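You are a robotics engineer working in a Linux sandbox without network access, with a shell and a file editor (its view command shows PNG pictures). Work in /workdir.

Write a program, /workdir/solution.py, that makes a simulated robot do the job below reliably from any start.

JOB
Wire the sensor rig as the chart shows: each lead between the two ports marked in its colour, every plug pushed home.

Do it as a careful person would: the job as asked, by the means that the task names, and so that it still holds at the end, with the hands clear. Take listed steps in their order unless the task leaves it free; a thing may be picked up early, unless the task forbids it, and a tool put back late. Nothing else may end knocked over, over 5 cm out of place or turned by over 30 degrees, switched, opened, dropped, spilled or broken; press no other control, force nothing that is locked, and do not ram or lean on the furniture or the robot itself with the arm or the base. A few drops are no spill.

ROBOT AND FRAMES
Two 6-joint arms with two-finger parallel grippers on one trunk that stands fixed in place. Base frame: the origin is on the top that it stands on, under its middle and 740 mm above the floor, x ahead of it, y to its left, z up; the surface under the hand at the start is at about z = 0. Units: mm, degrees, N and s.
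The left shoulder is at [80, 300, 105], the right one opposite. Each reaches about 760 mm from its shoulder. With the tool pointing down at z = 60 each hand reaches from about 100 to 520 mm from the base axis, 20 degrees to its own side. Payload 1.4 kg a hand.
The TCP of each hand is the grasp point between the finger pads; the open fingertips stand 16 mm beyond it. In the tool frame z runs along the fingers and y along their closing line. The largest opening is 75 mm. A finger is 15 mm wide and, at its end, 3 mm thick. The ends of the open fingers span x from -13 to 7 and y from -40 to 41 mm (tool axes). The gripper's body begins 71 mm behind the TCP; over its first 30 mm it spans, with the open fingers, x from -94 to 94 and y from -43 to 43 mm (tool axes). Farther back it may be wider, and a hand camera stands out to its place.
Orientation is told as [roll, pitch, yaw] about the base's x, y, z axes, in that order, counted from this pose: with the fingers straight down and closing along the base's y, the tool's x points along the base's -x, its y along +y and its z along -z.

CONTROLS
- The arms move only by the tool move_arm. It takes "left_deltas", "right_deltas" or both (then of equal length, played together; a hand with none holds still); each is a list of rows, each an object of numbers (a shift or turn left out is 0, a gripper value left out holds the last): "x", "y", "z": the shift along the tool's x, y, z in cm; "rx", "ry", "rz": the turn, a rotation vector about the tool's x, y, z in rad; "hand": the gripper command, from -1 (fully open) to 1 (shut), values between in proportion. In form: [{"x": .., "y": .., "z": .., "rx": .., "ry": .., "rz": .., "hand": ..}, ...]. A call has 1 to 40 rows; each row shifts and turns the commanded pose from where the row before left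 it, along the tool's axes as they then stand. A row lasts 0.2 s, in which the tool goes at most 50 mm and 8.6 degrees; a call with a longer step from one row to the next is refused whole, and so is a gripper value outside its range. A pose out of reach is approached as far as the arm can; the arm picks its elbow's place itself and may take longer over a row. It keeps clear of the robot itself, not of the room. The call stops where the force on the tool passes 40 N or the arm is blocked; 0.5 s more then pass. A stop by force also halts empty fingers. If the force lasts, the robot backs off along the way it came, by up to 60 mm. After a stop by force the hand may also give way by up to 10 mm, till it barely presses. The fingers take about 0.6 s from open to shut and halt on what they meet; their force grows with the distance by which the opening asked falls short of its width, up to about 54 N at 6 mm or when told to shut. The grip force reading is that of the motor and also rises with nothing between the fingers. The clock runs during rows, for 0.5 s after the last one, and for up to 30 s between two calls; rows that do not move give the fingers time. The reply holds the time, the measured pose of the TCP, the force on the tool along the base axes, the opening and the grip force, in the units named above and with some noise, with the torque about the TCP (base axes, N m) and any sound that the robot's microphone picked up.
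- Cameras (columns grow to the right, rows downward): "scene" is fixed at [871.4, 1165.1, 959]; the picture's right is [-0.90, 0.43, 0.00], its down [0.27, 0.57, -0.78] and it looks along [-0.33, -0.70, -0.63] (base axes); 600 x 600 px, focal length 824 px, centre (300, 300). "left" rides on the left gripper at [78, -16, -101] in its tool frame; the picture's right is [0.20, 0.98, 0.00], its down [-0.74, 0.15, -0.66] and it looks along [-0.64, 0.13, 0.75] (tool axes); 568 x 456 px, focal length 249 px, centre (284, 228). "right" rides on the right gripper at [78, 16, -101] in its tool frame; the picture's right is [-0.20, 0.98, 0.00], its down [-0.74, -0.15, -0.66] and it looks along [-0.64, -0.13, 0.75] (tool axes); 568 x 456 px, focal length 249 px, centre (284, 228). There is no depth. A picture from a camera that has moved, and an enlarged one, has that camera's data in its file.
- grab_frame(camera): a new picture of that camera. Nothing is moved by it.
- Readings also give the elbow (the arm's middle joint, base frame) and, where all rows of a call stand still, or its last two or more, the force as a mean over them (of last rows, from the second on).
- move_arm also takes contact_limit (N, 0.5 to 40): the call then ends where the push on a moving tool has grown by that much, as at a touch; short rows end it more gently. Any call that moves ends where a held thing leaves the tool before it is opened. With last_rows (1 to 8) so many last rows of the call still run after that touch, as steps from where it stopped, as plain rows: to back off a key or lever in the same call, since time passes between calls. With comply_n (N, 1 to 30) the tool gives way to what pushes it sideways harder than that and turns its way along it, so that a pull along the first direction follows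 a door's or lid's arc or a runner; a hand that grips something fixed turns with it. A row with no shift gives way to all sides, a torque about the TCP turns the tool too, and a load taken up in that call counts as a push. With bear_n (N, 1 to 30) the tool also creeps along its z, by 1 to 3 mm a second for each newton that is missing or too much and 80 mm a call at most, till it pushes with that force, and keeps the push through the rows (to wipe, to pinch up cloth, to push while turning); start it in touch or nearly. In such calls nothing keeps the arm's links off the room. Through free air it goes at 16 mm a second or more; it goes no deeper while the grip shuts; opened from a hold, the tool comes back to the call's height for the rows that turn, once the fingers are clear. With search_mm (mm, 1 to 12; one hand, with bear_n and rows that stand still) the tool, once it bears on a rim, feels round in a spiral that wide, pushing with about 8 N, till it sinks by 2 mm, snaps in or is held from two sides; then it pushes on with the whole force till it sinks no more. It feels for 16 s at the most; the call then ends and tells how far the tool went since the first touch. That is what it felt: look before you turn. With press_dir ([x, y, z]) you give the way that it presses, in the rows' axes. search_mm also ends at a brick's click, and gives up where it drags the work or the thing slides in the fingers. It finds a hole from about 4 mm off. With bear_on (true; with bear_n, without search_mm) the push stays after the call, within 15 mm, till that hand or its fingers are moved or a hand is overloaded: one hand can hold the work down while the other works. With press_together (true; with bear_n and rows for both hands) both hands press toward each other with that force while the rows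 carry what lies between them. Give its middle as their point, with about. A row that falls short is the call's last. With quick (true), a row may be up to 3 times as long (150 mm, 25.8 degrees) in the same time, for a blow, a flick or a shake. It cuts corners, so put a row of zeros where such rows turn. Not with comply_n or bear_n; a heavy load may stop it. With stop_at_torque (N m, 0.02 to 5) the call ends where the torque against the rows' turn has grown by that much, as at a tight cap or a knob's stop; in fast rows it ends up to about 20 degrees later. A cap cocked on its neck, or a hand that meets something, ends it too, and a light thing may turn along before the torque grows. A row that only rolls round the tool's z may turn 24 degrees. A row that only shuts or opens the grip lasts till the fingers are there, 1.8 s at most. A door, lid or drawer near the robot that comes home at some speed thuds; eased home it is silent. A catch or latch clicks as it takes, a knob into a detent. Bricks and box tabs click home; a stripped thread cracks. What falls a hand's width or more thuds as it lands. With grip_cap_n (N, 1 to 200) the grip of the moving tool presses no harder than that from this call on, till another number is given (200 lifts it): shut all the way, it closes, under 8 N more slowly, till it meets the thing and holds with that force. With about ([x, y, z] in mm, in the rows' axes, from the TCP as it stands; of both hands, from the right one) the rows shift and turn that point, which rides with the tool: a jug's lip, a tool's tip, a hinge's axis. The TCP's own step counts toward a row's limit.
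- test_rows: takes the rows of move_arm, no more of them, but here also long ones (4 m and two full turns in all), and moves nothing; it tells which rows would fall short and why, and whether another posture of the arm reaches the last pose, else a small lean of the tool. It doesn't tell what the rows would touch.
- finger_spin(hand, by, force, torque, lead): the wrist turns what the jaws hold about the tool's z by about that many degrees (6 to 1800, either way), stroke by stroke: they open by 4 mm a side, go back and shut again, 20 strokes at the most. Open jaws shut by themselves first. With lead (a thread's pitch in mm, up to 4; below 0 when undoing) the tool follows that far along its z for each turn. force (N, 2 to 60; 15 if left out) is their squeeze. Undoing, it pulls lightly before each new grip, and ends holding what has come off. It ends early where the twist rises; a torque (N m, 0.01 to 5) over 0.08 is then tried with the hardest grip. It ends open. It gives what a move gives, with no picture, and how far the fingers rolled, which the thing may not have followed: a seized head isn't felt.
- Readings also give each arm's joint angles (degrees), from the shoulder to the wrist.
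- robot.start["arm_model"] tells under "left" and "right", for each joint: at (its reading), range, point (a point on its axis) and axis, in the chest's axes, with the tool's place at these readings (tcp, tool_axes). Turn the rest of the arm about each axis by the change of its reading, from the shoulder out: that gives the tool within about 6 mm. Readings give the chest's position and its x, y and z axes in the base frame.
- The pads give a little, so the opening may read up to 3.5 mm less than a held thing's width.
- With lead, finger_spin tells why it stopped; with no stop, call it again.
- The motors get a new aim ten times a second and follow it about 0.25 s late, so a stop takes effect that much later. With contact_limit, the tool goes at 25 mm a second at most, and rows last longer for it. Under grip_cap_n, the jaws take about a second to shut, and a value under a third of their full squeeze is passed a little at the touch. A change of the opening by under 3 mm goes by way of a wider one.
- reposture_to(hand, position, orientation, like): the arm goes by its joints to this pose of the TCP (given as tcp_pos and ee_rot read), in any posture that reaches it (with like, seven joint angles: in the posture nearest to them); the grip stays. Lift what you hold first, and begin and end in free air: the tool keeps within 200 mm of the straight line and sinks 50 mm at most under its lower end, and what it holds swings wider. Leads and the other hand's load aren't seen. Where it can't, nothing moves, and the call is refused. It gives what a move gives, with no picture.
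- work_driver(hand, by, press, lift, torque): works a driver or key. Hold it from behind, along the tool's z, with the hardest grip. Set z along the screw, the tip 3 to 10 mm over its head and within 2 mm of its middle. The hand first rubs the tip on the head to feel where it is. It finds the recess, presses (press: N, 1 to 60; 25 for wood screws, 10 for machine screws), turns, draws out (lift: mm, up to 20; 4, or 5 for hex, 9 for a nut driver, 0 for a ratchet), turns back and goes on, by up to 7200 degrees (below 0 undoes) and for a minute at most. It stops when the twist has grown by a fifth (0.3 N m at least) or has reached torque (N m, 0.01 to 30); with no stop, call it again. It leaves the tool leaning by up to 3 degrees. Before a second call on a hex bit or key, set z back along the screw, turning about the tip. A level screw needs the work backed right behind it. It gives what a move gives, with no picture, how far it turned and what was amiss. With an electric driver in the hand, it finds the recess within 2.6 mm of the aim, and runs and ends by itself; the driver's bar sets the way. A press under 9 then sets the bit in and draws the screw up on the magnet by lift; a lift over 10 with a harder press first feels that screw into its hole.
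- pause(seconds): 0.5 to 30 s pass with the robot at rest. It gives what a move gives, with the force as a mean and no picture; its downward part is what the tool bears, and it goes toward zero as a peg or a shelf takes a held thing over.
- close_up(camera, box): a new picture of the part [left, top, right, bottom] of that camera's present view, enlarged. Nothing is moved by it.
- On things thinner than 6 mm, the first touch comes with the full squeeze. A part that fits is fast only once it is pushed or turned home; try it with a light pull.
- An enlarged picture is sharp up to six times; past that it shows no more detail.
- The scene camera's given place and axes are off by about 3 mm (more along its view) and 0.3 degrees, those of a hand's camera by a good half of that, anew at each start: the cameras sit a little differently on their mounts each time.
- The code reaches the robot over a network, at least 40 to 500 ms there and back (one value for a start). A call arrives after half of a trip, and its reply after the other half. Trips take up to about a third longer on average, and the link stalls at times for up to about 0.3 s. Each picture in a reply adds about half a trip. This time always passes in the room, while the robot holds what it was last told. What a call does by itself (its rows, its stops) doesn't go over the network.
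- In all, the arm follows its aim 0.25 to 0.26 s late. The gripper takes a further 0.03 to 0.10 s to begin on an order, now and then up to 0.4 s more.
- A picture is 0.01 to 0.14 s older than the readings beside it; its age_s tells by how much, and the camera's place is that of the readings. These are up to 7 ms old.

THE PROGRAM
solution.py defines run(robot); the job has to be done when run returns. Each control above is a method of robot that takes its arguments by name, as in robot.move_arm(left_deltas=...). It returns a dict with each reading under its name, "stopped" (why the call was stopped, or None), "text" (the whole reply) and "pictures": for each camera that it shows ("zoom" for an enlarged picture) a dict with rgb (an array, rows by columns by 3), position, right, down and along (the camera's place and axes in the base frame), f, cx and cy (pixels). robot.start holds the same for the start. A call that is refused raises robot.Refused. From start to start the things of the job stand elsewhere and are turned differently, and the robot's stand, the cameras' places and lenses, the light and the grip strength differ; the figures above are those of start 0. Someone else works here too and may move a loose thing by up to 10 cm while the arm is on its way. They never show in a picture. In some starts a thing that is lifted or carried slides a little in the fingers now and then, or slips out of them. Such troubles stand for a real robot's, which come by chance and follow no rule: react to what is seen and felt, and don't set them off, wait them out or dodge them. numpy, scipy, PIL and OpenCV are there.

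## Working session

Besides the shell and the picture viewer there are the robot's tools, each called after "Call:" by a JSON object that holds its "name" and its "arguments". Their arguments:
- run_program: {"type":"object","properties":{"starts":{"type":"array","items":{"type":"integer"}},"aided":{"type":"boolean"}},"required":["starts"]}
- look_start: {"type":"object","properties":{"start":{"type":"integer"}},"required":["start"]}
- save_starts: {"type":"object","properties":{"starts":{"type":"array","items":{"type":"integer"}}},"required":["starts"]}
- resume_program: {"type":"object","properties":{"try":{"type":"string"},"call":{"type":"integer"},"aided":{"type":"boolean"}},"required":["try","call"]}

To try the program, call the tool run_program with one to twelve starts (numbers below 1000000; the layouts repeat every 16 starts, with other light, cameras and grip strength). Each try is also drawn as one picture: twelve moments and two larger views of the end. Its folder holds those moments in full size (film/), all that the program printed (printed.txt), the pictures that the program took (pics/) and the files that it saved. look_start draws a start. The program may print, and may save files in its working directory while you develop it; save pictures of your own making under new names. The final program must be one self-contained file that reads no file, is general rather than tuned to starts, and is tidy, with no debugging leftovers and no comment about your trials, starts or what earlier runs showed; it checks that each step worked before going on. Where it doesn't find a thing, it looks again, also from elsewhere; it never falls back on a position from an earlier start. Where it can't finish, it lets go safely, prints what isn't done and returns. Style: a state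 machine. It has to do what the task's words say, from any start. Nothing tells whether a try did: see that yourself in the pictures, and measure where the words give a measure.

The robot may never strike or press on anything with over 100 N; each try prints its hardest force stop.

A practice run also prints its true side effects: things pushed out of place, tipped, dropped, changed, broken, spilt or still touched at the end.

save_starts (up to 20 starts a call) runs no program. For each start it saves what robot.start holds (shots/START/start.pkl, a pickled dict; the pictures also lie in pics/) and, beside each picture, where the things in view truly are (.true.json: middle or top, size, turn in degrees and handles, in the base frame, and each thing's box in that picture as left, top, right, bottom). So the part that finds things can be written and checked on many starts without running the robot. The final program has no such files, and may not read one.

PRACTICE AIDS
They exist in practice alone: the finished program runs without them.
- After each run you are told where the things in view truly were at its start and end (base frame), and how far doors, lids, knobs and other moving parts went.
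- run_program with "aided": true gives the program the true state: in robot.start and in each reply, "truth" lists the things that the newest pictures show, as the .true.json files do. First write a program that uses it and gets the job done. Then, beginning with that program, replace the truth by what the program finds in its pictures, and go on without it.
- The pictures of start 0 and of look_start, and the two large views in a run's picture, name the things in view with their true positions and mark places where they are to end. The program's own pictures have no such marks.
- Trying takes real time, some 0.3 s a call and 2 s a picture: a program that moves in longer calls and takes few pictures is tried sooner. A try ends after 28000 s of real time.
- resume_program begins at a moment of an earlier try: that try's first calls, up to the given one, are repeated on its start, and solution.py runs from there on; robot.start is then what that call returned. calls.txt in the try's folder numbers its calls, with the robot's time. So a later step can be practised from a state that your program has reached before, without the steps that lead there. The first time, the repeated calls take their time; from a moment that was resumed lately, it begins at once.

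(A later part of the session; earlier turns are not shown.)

```bash
cd /workdir && cat src/3_plug.py
```

```text
# ---------------------------------------------------------- plugs in pictures
# A plug's pose has its origin in the body's middle, x toward the tip, y across the width.

Fit = namedtuple("Fit", "pose quality score", defaults=[0.0])

# The place between the pads where a plug is taken, in the tool's frame.
PINCH = np.array([-4.0, 0.0, 11.0])
FINGERTIP = np.array([(-13.0, 0.0, 16.0), (7.0, 0.0, 16.0)])
# Points on a plug's axis before and behind its body: only the cable's end shows the paint.
BEYOND_ENDS = np.array([[(end * x, 0.0, 0.0) for x in range(18, 29, 2)] for end in (1, -1)])


def plug_parts(kind):
    """Points whose convex hulls are the body, the cable's sleeve and the metal tip."""
    def ring(x, radius):
        return heading(np.arange(0, 360, 15.0))[:, [2, 0, 1]] * radius + [x, 0, 0]

    ends, metal = (BODY / 2, BODY / 2 + kind.tip), np.array(kind.rim) / 2 - 1
    if kind is USB:
        ball = unit([v for v in product((0, 1, 2), repeat=3) if max(v) == 2])
        corner = np.array([BODY, kind.width, kind.thickness]) / 2 - 1.9 + 1.7 * ball
        body = np.vstack([corner * signs for signs in product((-1, 1), repeat=3)])
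        tip = np.array(list(product(ends, (-metal[1], metal[1]), (-metal[0], metal[0]))))
    else:
        body = np.vstack([ring(end * (BODY / 2 - 0.1 - inset), kind.width / 2 - 0.75 + inset)
                          for end in (-1, 1) for inset in (0, 0.6)])
        tip = np.vstack([ring(x, metal[0]) for x in ends])
    return body, np.vstack([ring(-BODY / 2, 3.6), ring(-BODY / 2 - SLEEVE, 2.3)]), tip


PARTS = {kind: plug_parts(kind) for kind in (USB, SYNC, POWER, JACK)}


def tip_of(kind):
    return np.array([BODY / 2 + kind.tip, 0.0, 0.0])


def seated(port, spin=0.0):
    """The pose of a plug that is home in its port."""
    return frame(euler("ZY", spin, 90.0), PORTS[port] + UP * BODY / 2)


def plug_angle(held):
    """How far a held plug points from the fingers' direction toward the camera's side."""
    return float(np.degrees(np.arctan2(held[0, 0], held[2, 0])))


def on_edge(held):
    """Whether a held plug is gripped across its thickness."""
    return bool(abs(held[1, 1]) < 0.7)


def overhang(held):
    """How far a held plug's body stands out beyond the fingertips."""
    return BODY / 2 - apply(invert(held), FINGERTIP)[:, 0].max()


def outline(view, pose, kind):
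    """Points of the plug's model on the paint's outline, and the outward directions in the picture."""
    hulls = []
    for part in PARTS[kind]:
        pixels = view.project(apply(pose, part)).astype(np.float32)
        order = cv2.convexHull(pixels, returnPoints=False)[:, 0]
        hulls.append((part[np.r_[order, order[0]]], pixels[np.r_[order, order[0]]]))
    if apply(invert(pose), view.pose[:3, 3])[0] < BODY / 2:
        hulls.pop()
    scale, points, normals = view.scale(pose[:3, 3]), [], []
    for loop, pixels in hulls[:2]:
        sides = np.diff(pixels, axis=0)
        walked = np.r_[0, np.cumsum(np.linalg.norm(sides, axis=1) + 1e-6)]
        marks = np.arange(0, walked[-1], 1.3 * scale)
        side = np.searchsorted(walked, marks, "right") - 1
        share = ((marks - walked[side]) / np.diff(walked)[side])[:, None]
        free = np.array([all(cv2.pointPolygonTest(other, place, True) < -0.8 * scale
                             for _, other in hulls if other is not pixels)
                         for place in (pixels[side] + share * sides[side]).tolist()])
        points.append((loop[side] + share * (loop[side + 1] - loop[side]))[free])
        normals.append(unit(sides[side][:, ::-1] * [1, -1] + 1e-9)[free])
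    return np.vstack(points), np.vstack(normals)


def edge_offsets(view, mask, pixels, normals, reach):
    """How far along each normal the paint ends, in pixels; NaN where it doesn't within reach."""
    reach, band = int(np.ceil(reach)), 4
    steps = np.arange(-reach - band, reach + band + 1)
    lines = pixels[:, None] + steps[None, :, None] * normals[:, None]
    total = np.cumsum(at_pixels(mask, lines), 1)
    drop = (2 * total[:, band:-band] - total[:, :-2 * band] - total[:, 2 * band:]) / band
    edge = np.argmax(drop - 0.2 * abs(steps[band:-band]) / reach, 1)
    change = np.sum(np.diff(at_pixels(view.shades, lines), axis=1) ** 2, -1)
    middles = steps[:-1] + 0.5
    offsets = steps[band + edge] + 0.5
    for _ in range(2):
        weights = change * np.exp(-0.5 * ((middles - offsets[:, None]) / 1.5) ** 2) + 1e-9
        offsets = weights @ middles / weights.sum(1)
    return np.where(drop[np.arange(len(edge)), edge] > 0.6, offsets, np.nan)


def fit_outline(view, mask, kind, expected, spread, start=(0, 0, 0, 0, 0, 0)):
    """Fit the plug's outline to the paint, with its pose within about `spread` of `expected`."""
    x, quality = np.array(start, float), 0.0
    for reach in (4.0, 2.5, 1.2, 0.7):
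        pose = expected @ nudge(x)
        if not view.shows(pose[:3, 3]) or view.local(pose[:3, 3])[2] < 60:
            return Fit(pose, 0.0)
        points, normals = outline(view, pose, kind)
        scale, pixels = view.scale(pose[:3, 3]), view.project(apply(pose, points))
        offsets = edge_offsets(view, mask, pixels, normals, max(reach * scale, 2))
        found = np.isfinite(offsets)
        if found.sum() < 12:
            return Fit(pose, 0.0)
        hidden = ~found & (at_pixels(mask, pixels) == UNSURE)
        levels, noise = (np.sum(pixels * normals, 1) + offsets)[found], max(0.14 * reach * scale, 0.7)

        def misses(y):
            off = np.sum(view.project(apply(expected @ nudge(y), points[found])) * normals[found], 1) - levels
            return np.r_[np.sign(off) * np.sqrt(np.log1p((off / noise) ** 2)), 2.5 * y / spread]

        result = least_squares(misses, x, x_scale=[1, 1, 1, 4, 3, 3], max_nfev=8, ftol=1e-3)
        x, quality = result.x, np.sum(abs(result.fun[:-6]) < 1.4) / (len(points) - 0.6 * hidden.sum())
    pose = expected @ nudge(x)
    ahead, behind = at_pixels(mask, view.project(apply(pose, BEYOND_ENDS))).mean(1)
    return Fit(pose, quality * (1.0 if behind > ahead + 0.1 else 0.5))


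def hull_mask(view, points, grow=0):
    """The pixels that the convex hull of these points covers."""
    mask = np.zeros(view.rgb.shape[:2], np.uint8)
    ahead = points[view.local(points)[:, 2] > 20]
    if len(ahead) > 2:
        hull = cv2.convexHull(np.clip(view.project(ahead), -2e4, 2e4).astype(np.int32))
        cv2.fillConvexPoly(mask, hull, 1)
        if grow >= 1:
            cv2.polylines(mask, [hull], True, 1, 2 * int(grow))
    return mask > 0


def support(points):
    """The height of the table or the rig under these points."""
    heights = np.zeros(np.shape(points)[:-1])
    for low, high in BLOCKS:
        over = np.all((points[..., :2] > low[:2]) & (points[..., :2] < high[:2]), -1)
        heights = np.maximum(heights, over * high[2])
    return heights


def resting_places(view, pixel, lift):
    """Where a thing seen at this pixel may be, if its middle is `lift` above what it lies on."""
    low = view.on_level(pixel, min(support(view.on_level(pixel, lift)), PLATE[1, 2]) + lift)
    on_top = view.on_level(pixel, TOP + lift)
    sight = np.linspace(on_top, low, 12)
    if support(on_top) < TOP:
        return [low]
    return [on_top] if np.any(sight[:, 2] < support(sight)) else [low, on_top]


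def lowered(view, pose, kind):
    """The pose moved along the line of sight to the nearest place where the plug rests on something."""
    shares = np.arange(-0.3, 0.12, 0.002)
    shifts = shares[:, None] * (pose[:3, 3] - view.pose[:3, 3])
    points = apply(pose, np.vstack([part[::3] for part in PARTS[kind]])) + shifts[:, None]
    sunk = np.max([-points[..., 2]] + [-1.5 - box_distance(points, block) for block in BLOCKS[:-1]]
                  + [-box_distance(points, PLATE)], 0).max(-1) > 0
    landings = np.nonzero(sunk[1:] & ~sunk[:-1])[0]
    return shifted(pose, shifts[landings[np.argmin(abs(shares[landings]))]]) if len(landings) else pose


def thick_spots(view, mask, kind):
    """Places where the paint is as thick as a plug's body, the most plug-like first."""
    mask = cv2.morphologyEx((mask > UNSURE).astype(np.uint8), cv2.MORPH_CLOSE, np.ones((2, 2), np.uint8))
    depth = cv2.GaussianBlur(cv2.distanceTransform(mask, cv2.DIST_L2, 5), (0, 0), 1.0)
    spots = []
    for pixel, radius in peaks(depth, 1.4, 3):
        place = resting_places(view, pixel, kind.thickness / 2)[0]
        radius = (radius + 0.2) / view.scale(place)
        if 2.9 < radius < 1.1 * kind.width and all(np.linalg.norm(place - p) > 22 for _, p in spots):
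            spots.append((abs(np.log(radius / (0.45 * kind.width))), place))
    return [place for _, place in sorted(spots, key=lambda spot: spot[0])]


def lying_poses(view, mask, kind, near):
    """The best poses for a plug that lies flat near this place, one for each way round."""
    image, grid = view.flat(frame(p=near), (48, 48), 1.0, mask.astype(np.float32))
    x, y = np.meshgrid(*[np.arange(-30.0, 31.0)] * 2)
    ranked = []
    for facing in np.arange(0, 360, 10.0):
        along, across = np.moveaxis(np.stack([x, y], -1) @ euler("Z", facing)[:2, :2], -1, 0)
        outside = np.maximum(abs(along) - BODY / 2, abs(across) - kind.width / 2)
        sleeve = (abs(along + BODY / 2 + SLEEVE / 2) <= SLEEVE / 2 + 2) & (abs(across) < 3.5)
        pattern = np.where(sleeve | (outside < 0), 1.0, -0.7 * ((outside > 1.5) & (outside < 8)))
        scores = cv2.matchTemplate(image, pattern.astype(np.float32), cv2.TM_CCORR)
        _, score, _, (column, row) = cv2.minMaxLoc(scores)
        ranked.append((score, facing, grid[row + 30, column + 30]))
    ranked.sort(key=lambda entry: -entry[0])
    reverse = next(entry for entry in ranked if abs(wrap(entry[1] - ranked[0][1])) > 120)
    return [frame(euler("Z", facing), middle) for _, facing, place in (ranked[0], reverse)
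            for middle in resting_places(view, view.project(place), kind.thickness / 2)]


def best(*fits):
    return max(fits, key=lambda fit: fit.quality)


def fit_loose_plug(view, mask, kind, near, known=None):
    """The pose of a loose plug near this place: lying flat, or else on its edge, leaning or as `known`."""
    flat, rolls = lying_poses(view, mask, kind, near), 1.0 if kind is USB else 0.01
    spread = np.array([30, 30, 1.2, 5 * rolls, 3, 30])
    fit = best(*(fit_outline(view, mask, kind, pose, spread) for pose in flat))
    if kind is USB and fit.quality < 0.85:
        edge = frame(euler("X", 90.0), UP * (kind.width - kind.thickness) / 2)
        fit = best(fit, *(fit_outline(view, mask, kind, pose @ edge, spread[[0, 2, 1, 3, 5, 4]]) for pose in flat))
    if fit.quality < 0.75:
        spread = np.array([30, 30, 20, 80 * rolls, 40, 30])
        leans = [(0, 35), (0, -35)] + [(45, 0), (-45, 0)] * (kind is USB)
        other = best(*(fit_outline(view, mask, kind, pose, spread, [0, 0, 0, roll, pitch, 0])
                       for pose in flat for roll, pitch in leans))
        if known is not None:
            other = best(other, *(fit_outline(view, mask, kind, known, spread / 2, [0, *shift, 0, 0, 0])
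                                  for shift in ((0, 0), (5, 0), (-5, 0), (0, 5), (0, -5))))
        if other.quality > fit.quality + 0.1:
            return Fit(lowered(view, other.pose, kind), other.quality)
    return fit


def fit_standing_plug(view, mask, port):
    """The pose of a plug that stands in this port, home or not."""
    spread = np.array([15, 1, 1, 0.01, 2, 2])
    return best(*(fit_outline(view, mask, PORT_KINDS[port], seated(port), spread, [-lift, 0, 0, 0, 0, 0])
                  for lift in (0, 6)))


def clutter(view, plug, kind):
    """Points of cables and of other plugs close beside this plug."""
    mask = view.labels > BARE
    for part in (*PARTS[kind], BEYOND_ENDS[1] - [8, 0, 0]):
        mask &= ~hull_mask(view, apply(plug, part), (1.5 + 3 * (len(part) < 8)) * view.scale(plug[:3, 3]))
    image, grid = view.flat(frame(p=plug[:3, 3]), (44, 44), 2.0, mask.astype(np.float32))
    return grid[image > 0.5]


def contrast(view, direction, blur):
    """How sharply the picture changes along this direction, from 0 to 1."""
    shades = cv2.GaussianBlur(np.log(view.shades + 10), (0, 0), blur)
    slope = sum(cv2.Sobel(shades, cv2.CV_32F, *order) * part / 8 for order, part in zip(((1, 0), (0, 1)), direction))
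    step = 2.5 * blur * np.linalg.norm(slope, axis=-1)
    return step / (step + 0.3)


def plug_edges(kind, narrow):
    """Edges of a plug that is seen from its broad or its `narrow` side, as rows of points.

    Each end of a part gives its near and its far rim; then come the parts' flanks.
    """
    order = slice(None, None, -1 if narrow else 1)
    body = np.array([kind.width, kind.thickness])[order] / 2 - 0.4
    metal = np.array(kind.rim[::-1])[order] / 2 - 1
    end, tip, flat = BODY / 2 - 0.4, BODY / 2 + kind.tip, kind is USB

    def rims(x, half, across, flat):
        across = np.array(across)
        rise = half[1] * (1.0 if flat else np.sqrt(1 - across ** 2))
        return [np.stack(np.broadcast_arrays(x, half[0] * across, side * rise), -1) for side in (1, -1)]

    def flanks(xs, halves, rise):
        return [np.linspace(*np.c_[xs, np.multiply(side, halves), [side * rise * flat] * 2], 6) for side in (-1, 1)]

    middle, sides = np.linspace(-0.6, 0.7, 6), np.outer((-1, 1), np.array([0.55, 0.65, 0.75]) + 0.17 * flat).ravel()
    ends = (rims(tip - 0.2, metal * (1.0 if flat else 0.5), middle, flat) + rims(end, body, sides, flat)
            + rims(-end, body, (-0.7, -0.6, 0.6, 0.68, 0.76, 0.84), flat) + rims(-end, body, middle, flat)
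            + rims(-BODY / 2 - SLEEVE, (2.4, 2.4), middle, False))
    return np.array(ends + flanks((tip - 2, tip - 0.5 * kind.tip), [metal[0]] * 2, metal[1])
                    + flanks((13, 8), [body[0] + 0.3] * 2, body[1] - 1.3) + flanks((-19, -24), (3.1, 2.4), 0)
                    + [np.linspace((-12, 0, body[1]), (10, 0, body[1]), 6)])


def fit_held_plug(view, colour, kind, tool, expected, spread):
    """The held plug's pose in the tool's frame, from the edges of its parts.

    It may differ from the expected pose by about `spread`: in its angle, and with its tip across
    the line of sight, along it and toward a finger.  The quality is how much of it shows the paint;
    what another lead hides counts by half.
    """
    mask, narrow = paint_map(view.rgb, colour, 10), on_edge(expected)
    shown = np.maximum(mask, UNSURE * (view.labels > BARE))
    roll = frame(euler("X", 90.0 * narrow))
    expected, camera = expected @ invert(roll), apply(invert(tool), view.pose[:3, 3])
    edges = plug_edges(kind, narrow) * [1, 1, np.sign(apply(invert(expected), camera)[2])]
    middle, ahead = view.project(apply(tool @ expected, [(0, 0, 0), (5, 0, 0)]))
    along, scale = unit(ahead - middle), view.scale(apply(tool, PINCH))
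    nose = np.array([BODY / 2, 0, 0])
    sight = unit(apply(expected, nose) - camera)
    moves = np.array([unit(np.cross([0, 1, 0], sight)), sight, [0, 1, 0]])

    def poses_of(x):
        return placed(euler("Y", x[:, 0]) @ expected[:3, :3], nose, apply(expected, nose) + x[:, 1:] @ moves)

    def judge(x, blur):
        poses = poses_of(x)
        world = tool @ poses
        pixels = view.project(np.einsum("nij,kmj->knmi", world[:, :3, :3], edges, optimize=True) + world[:, None, :3, 3])
        before = np.sum((camera - poses[:, :3, 3]) * poses[:, :3, 0], -1)[:, None, None]
        tip, front, rear = (np.where(shows, pixels[far], pixels[far - 1]) for shows, far in (
            (before > tip_of(kind)[0], 1), (before > BODY / 2, 3), (before < -BODY / 2, 5)))
        ends, sides = contrast(view, along, blur), contrast(view, along[::-1] * [1, -1], blur)
        soft, step = cv2.GaussianBlur(mask, (0, 0), blur), 2 * blur * along
        terms = [(10, ends, tip), (10, ends, front), (8, ends, rear), (8, ends, pixels[6]), (10, ends, pixels[8]),
                 (8, soft, front - step), (-8, soft, front + step), (4, soft, rear + step), (-4, soft, rear - step),
                 (6, soft, pixels[16])] + [(5, sides, flank) for flank in pixels[10:16]]
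        strays = np.c_[x[:, 0], ((poses - expected) @ [*tip_of(kind), 1])[:, :3] @ moves.T] / spread
        return (sum(weight * at_pixels(image, places).mean(-1) for weight, image, places in terms)
                - 0.5 * np.sum(strays ** 2, -1)), at_pixels(shown, pixels[16]).mean(-1)

    random = np.random.default_rng(0)
    x = random.normal(size=(8000, 4)) * (1.2 * spread + np.array([0, 1, 1, 0]) * spread[0] * kind.tip / 90)
    for blur, kept in ((1.0, 150), (0.6, 80), (0.35, 40), (0.22, 25), (0.16, 15)):
        scores, paint = judge(x, max(blur * scale, 0.8))
        top = np.argsort(-scores)[:kept]
        fit = Fit(poses_of(x[top[:10]].mean(0, keepdims=True))[0] @ roll, paint[top[0]], scores[top[0]])
        x = x[random.choice(top, 2500)] + random.normal(size=(2500, 4)) * blur * [3, 0.6, 2.5, 0.5]
    return fit
```

```bash
cd /workdir && cat src/4_arm.py
```

```text
# -------------------------------------------------------------------- the arm

class Chain:
    """One arm's kinematics in the base frame, as its motors read it."""

    def __init__(self, model, chest):
        joints = [i for i, (low, high) in enumerate(model["range"]) if high > low]
        self.low, self.high = np.array(model["range"])[joints].T
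        self.axes = unit(np.array(model["axis"])[joints])
        self.points = np.array(model["point"])[joints] + chest
        self.home = frame(Rotation.from_matrix(np.array(model["tool_axes"]).T).as_matrix(),
                          np.add(model["tcp"], chest))
        self.start = np.array(model["at"])[joints]
        self.home, self.axes, self.points = self.unfold(-self.start)
        self.wrist = np.array([self.points[5, 0], self.points[0, 1], self.points[5, 2]])

    def unfold(self, q):
        """The tool's pose, and each joint's axis and a point on it."""
        q = np.asarray(q, float)
        T, axes, points = frame(p=np.zeros(q.shape[:-1] + (3,))), [], []
        for i, (axis, point) in enumerate(zip(self.axes, self.points)):
            axes.append(T[..., :3, :3] @ axis)
            points.append(T[..., :3, :3] @ point + T[..., :3, 3])
            K, angle = np.cross(np.eye(3), axis), np.radians(q[..., i, None, None])
            R = np.eye(3) + np.sin(angle) * K + (1 - np.cos(angle)) * (K @ K)
            T = T @ placed(R, point, point)
        return T @ self.home, np.stack(axes, -2), np.stack(points, -2)

    def forward(self, q):
        return self.unfold(q)[0]

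    def inverse(self, T):
        """The left arm's joint angles for the pose; one that is too far gives a straight elbow."""
        moved = T @ invert(self.home)
        wrist = moved[..., :3, :3] @ self.wrist + moved[..., :3, 3] - self.points[0]
        swing = -azimuth(wrist)
        M = euler("Z", swing) @ moved[..., :3, :3]
        pitch = np.arctan2(-M[..., 0, 1], -M[..., 2, 1])
        shoulder, upper, fore, hand = np.diff([*self.points[:4], self.wrist], axis=0) @ [1j, 0, 1]
        span = wrist[..., 2] + 1j * np.hypot(wrist[..., 0], wrist[..., 1]) - shoulder - hand * np.exp(1j * pitch)
        cosine = (abs(span) ** 2 - abs(upper) ** 2 - abs(fore) ** 2) / (2 * abs(upper * fore))
        elbow = np.arccos(np.clip(cosine, -1, 1)) - np.angle(fore / upper)
        lift = np.angle(span / (upper + fore * np.exp(1j * elbow)))
        rest = [lift, elbow, pitch - lift - elbow, np.arccos(np.clip(M[..., 1, 1], -1, 1)),
                np.arctan2(-M[..., 1, 0], M[..., 1, 2])]
        return wrap(np.stack([swing, *np.degrees(rest)], -1))

    def slack(self, q):
        """How far the joints are from their limits, and the elbow from being straight or folded."""
        elbow = np.minimum(q[..., 2] - STRAIGHT_ELBOW, FOLDED_ELBOW - q[..., 2])
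        return np.minimum(np.minimum(q - self.low, self.high - q).min(-1), elbow)

    def within(self, q, margin=0.5):
        return np.clip(q, self.low + margin, self.high - margin)


STRAIGHT_ELBOW, FOLDED_ELBOW = 32.0, 141.0
JOINT_STIFFNESS = np.array([80.0, 80.0, 80.0, 10.0, 10.0, 10.0])
ROW_STEP, ROW_TURN, MAX_ROWS = 45.0, 8.2, 40
FULL_OPENING = 75.0
TOOL_DOWN = np.diag([-1.0, 1.0, -1.0])
LENS = np.array([78.0, -16.0, -101.0])
# How far the calibration may stray: the stand's pose, the joints' zeros, the camera's mount.
CALIBRATION_SPREAD = np.array([30, 30, 8, 1.2, 1.2, 10] + [1.2] * 5 + [2.0] + [1.5] * 3 + [0.25] * 3)


class Blocked(Exception):
    """The arm was stopped, or could not go where it was sent."""


class Arm:
    """An arm that is moved in the rig's frame, as far as it has been calibrated to it."""

    def __init__(self, robot, side, sounds):
        self.robot, self.side, self.sounds = robot, side, sounds
        self.chain = Chain(robot.start["arm_model"][side], np.array(robot.start["chest position"]))
        self.note(robot.start)
        self.aim, self.goal, self.trim = self.read, self.q, np.zeros(3)
        self.mount = invert(self.read) @ camera_pose(robot.start["pictures"][side])
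        self.anchor(np.eye(4))

    # calibration

    def anchor(self, stand):
        """Start a calibration from this guess of the base frame's pose."""
        self.stand, self.errors, self.sightings = stand, np.zeros(len(CALIBRATION_SPREAD)), []

    def base(self, errors=None):
        return nudge((self.errors if errors is None else errors)[:6]) @ self.stand

    def tool(self, q=None, errors=None):
        errors = self.errors if errors is None else errors
        return self.base(errors) @ self.chain.forward((self.q if q is None else q) + errors[6:12])

    def lens(self, errors=None):
        """The hand camera's pose in the tool's frame."""
        return self.mount @ nudge((self.errors if errors is None else errors)[12:])

    def learn(self, view, pixels):
        """Refit the calibration with ports that the hand camera sees from here."""
        self.sightings += [(self.q, PORTS[port], (pixel - view.centre) / view.focal)
                           for port, pixel in pixels.items()]
        q, ports, bearings = (np.array(column) for column in zip(*self.sightings))

        def misses(errors):
            cameras = self.tool(q, errors) @ self.lens(errors)
            local = np.einsum("nij,ni->nj", cameras[:, :3, :3], ports - cameras[:, :3, 3])
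            return np.r_[(local[:, :2] - bearings * local[:, 2:]).ravel(), errors / CALIBRATION_SPREAD]

        self.errors = least_squares(misses, self.errors, loss="soft_l1", f_scale=1.5, ftol=1e-4).x

    def joints(self, T):
        return self.chain.inverse(invert(self.base()) @ T) - self.errors[6:12]

    def foot(self):
        return apply(self.base(), self.chain.points[0]) * [1, 1, 0]

    def wrist_motors(self, T):
        """Where the fourth and the fifth joint's motors are when the tool is at this pose."""
        return apply(self.base(), self.chain.unfold(self.joints(T))[2][..., 3:5, :])

    # motion

    def note(self, reply):
        rpy = reply[self.side + "_ee_rot"]
        self.read = frame(euler("xyz", *rpy) @ TOOL_DOWN, reply[self.side + "_tcp_pos"])
        self.q = self.chain.inverse(self.read)
        self.opening = reply[self.side + "_opening"]

    def call(self, control, **arguments):
        """Use one of the robot's controls and note its reply."""
        try:
            reply = getattr(self.robot, control)(**arguments)
        except self.robot.Refused as refusal:
            raise Blocked from refusal
        self.note(reply)
        self.sounds.append(str(reply.get("heard", "")))
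        blocked = reply["stopped"] or any("out of reach" in key for key in reply)
        if blocked or control == "reposture_to":
            self.aim, self.goal, self.trim = self.read, self.q, np.zeros(3)
        if blocked:
            raise Blocked

    def play(self, rows, **options):
        for first in range(0, len(rows), MAX_ROWS):
            self.call("move_arm", **{self.side + "_deltas": rows[first:first + MAX_ROWS]}, **options)

    def reposture(self, T):
        """Let the robot find its own way to the pose."""
        q = self.chain.within(self.joints(T))
        T = self.chain.forward(q)
        angles = Rotation.from_matrix(T[:3, :3] @ TOOL_DOWN).as_euler("xyz", degrees=True)
        self.call("reposture_to", hand=self.side, position=T[:3, 3].tolist(), orientation=angles.tolist(),
                  like=np.insert(q, 2, 0.0).tolist())

    def follow(self, path, step=ROW_STEP, rest=0, lean=0.0, opening=None):
        """Go through these joint angles, with the commands beyond them by `lean`."""
        rows, last = [], self.aim
        for pose in shifted(self.chain.forward(self.chain.within(np.array(path) + lean)), self.trim):
            distance, angle = separation(last, pose)
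            count = int(max(distance / step, angle / ROW_TURN)) + 1
            for part in between(last, pose, np.arange(1, count + 1) / count):
                change = invert(last) @ part
                values = np.r_[change[:3, 3] / 10, turn_vector(change[:3, :3])]
                rows.append(dict(zip(("x", "y", "z", "rx", "ry", "rz"), values.tolist())))
                last = part
        if opening is not None:
            rows[0]["hand"] = self.hand_value(opening)
        self.aim, self.goal = last, path[-1]
        self.play(rows + [{"x": 0.0}] * rest)

    def leaning(self, q, force, point):
        """What the soft joints' commands must add for a tool's point to press with this force."""
        T, axes, points = self.chain.unfold(q)
        levers = np.cross(axes, apply(T, point) - points) / 1000
        return np.degrees(levers @ (self.base()[:3, :3].T @ force) / JOINT_STIFFNESS)

    def straight(self, start, T, step=ROW_STEP):
        distance, angle = separation(self.tool(start), T)
        count = int(max(distance / (0.95 * step), angle / (0.95 * ROW_TURN))) + 1
        poses = between(self.tool(start), T, np.arange(1, count + 1) / count)
        return list(self.chain.within(self.joints(poses)))

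    def line(self, T, step=ROW_STEP, **options):
        self.follow(self.straight(self.goal, T, step), step, **options)

    def swing(self, start, end, height):
        """A way by the joints that keeps the tool above `height`."""
        fine = self.chain.forward(start + np.linspace(0, 1, 21)[:, None] * (end - start))
        distances, angles = np.array([separation(a, b) for a, b in zip(fine, fine[1:])]).T
        work = np.r_[0, np.cumsum(np.maximum(distances / ROW_STEP, angles / ROW_TURN) + 1e-6)]
        count = int(work[-1] / 0.92) + 1
        shares = np.interp(np.arange(1, count + 1) / count * work[-1], work, np.linspace(0, 1, 21))
        poses = self.tool(start + shares[:, None] * (end - start))
        floor = min(height, self.tool(start)[2, 3], self.tool(end)[2, 3])
        poses[:, 2, 3] = np.maximum(poses[:, 2, 3], floor)
        return list(self.chain.within(self.joints(poses)))

    def raised(self, T, height, reach=1000.0):
        """Joint angles for the pose lifted to `height`, drawn in to `reach` or as far as the arm needs."""
        inward = (self.foot() - T[:3, 3]) * [1, 1, 0]
        insets = np.arange(0, 200, 10)[:, None] + max(np.linalg.norm(inward) - reach, 0)
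        q = self.joints(shifted(T, max(height - T[2, 3], 0) * UP + insets * unit(inward)))
        return self.chain.within(q[np.argmax(q[:, 2] > STRAIGHT_ELBOW + 2)], 2.0)

    def settle(self, tolerance, tries=2):
        """Work off what the soft joints lack of their goal."""
        for _ in range(tries):
            lack = (self.chain.forward(self.goal) - self.read)[:3, 3]
            if np.linalg.norm(lack) < tolerance:
                break
            if np.linalg.norm(lack) < 8.0:
                self.trim = np.clip(self.trim + 0.7 * lack, -6.0, 6.0)
            self.follow([self.goal])

    def seek(self, force, width):
        """Feel round for the hole under the held thing and push it in; True if that came to an end."""
        try:
            self.play([{"x": 0.0}], bear_n=force, search_mm=width, press_dir=(-self.tool()[2, :3]).tolist())
        except Blocked:
            return True
        return False

    def press(self, growth):
        """Push down until the force has grown by this much; the push ends with the stop."""
        try:
            for limit in (growth, 1.0, 0.5):
                self.play([dict(zip("xyz", (-0.4 * self.tool()[2, :3]).tolist()))] * 12, contact_limit=limit)
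        except Blocked:
            return
        self.reposture(self.tool())

    @staticmethod
    def hand_value(opening):
        return float(np.clip(1 - 2 * opening / FULL_OPENING, -1, 1))

    def grip(self, opening, cap=None):
        options = {} if cap is None else {"grip_cap_n": cap}
        self.play([{"hand": self.hand_value(opening)}], **options)


TABLE_STEP = 4.0
TABLE = np.stack(np.meshgrid(np.arange(-460, 461, TABLE_STEP), np.arange(-360, 201, TABLE_STEP), [3.0]), -1)[:, :, 0]


class Eyes:
    """The scene camera and the working hand's camera."""

    def __init__(self, robot, arm):
        self.robot, self.arm = robot, arm
        self.first = {name: robot.start["pictures"][name] for name in ("scene", arm.side)}
        self.gains = {name: white_balance(picture["rgb"]) for name, picture in self.first.items()}
        self.scene_pose = None
        self.table = np.zeros(TABLE.shape[:2], np.uint8)

    def view_of(self, camera, picture):
        if camera == "scene":
            pose = self.arm.base() @ camera_pose(picture) if self.scene_pose is None else self.scene_pose
        else:
            self.arm.q = self.arm.chain.inverse(camera_pose(picture) @ invert(self.arm.mount))
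            pose = self.arm.tool() @ self.arm.lens()
        rgb = cv2.transform(np.asarray(picture["rgb"]), np.diag(self.gains[camera]))
        return View(rgb, pose, picture["f"], (picture["cx"] - 0.5, picture["cy"] - 0.5))

    def field(self, camera):
        """What the camera covers from where it is now, without taking a picture."""
        picture = self.first[camera]
        if camera == "scene":
            return self.view_of(camera, picture)
        return View(picture["rgb"], self.arm.tool() @ self.arm.lens(), picture["f"],
                    (picture["cx"] - 0.5, picture["cy"] - 0.5))

    def noted(self, view):
        """Enter what the view shows in the map of the table."""
        if len(self.arm.sightings) >= 20:
            labels = view.labels_at(TABLE, TABLE_STEP / 2)
            self.table = np.where(labels > 0, labels, self.table)
        return view

    def free_table(self, points):
        """How far bare table has been seen all round these points."""
        room = cv2.distanceTransform((self.table == BARE).astype(np.uint8), cv2.DIST_L2, 5)
        return TABLE_STEP * at_pixels(room, (points - TABLE[0, 0])[..., :2] / TABLE_STEP)

    def take(self, control, **arguments):
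        reply = getattr(self.robot, control)(**arguments)
        self.arm.sounds.append(str(reply.get("heard", "")))
        return reply["pictures"]

    def look(self, camera):
        return self.noted(self.view_of(camera, self.take("grab_frame", camera=camera)[camera]))

    def look_at(self, camera, point, radius):
        """An enlarged view of what lies within `radius` of the point."""
        field = self.field(camera)
        share = np.clip(2 * radius * field.scale(point) / field.size.min(), 1 / 6, 1)
        size = np.round(share * field.size)
        corner = np.clip(np.round(field.project(point) - size / 2), 0, field.size - size)
        pictures = self.take("close_up", camera=camera, box=[*corner.tolist(), *(corner + size).tolist()])
        return self.noted(self.view_of(camera, pictures["zoom"]))
```

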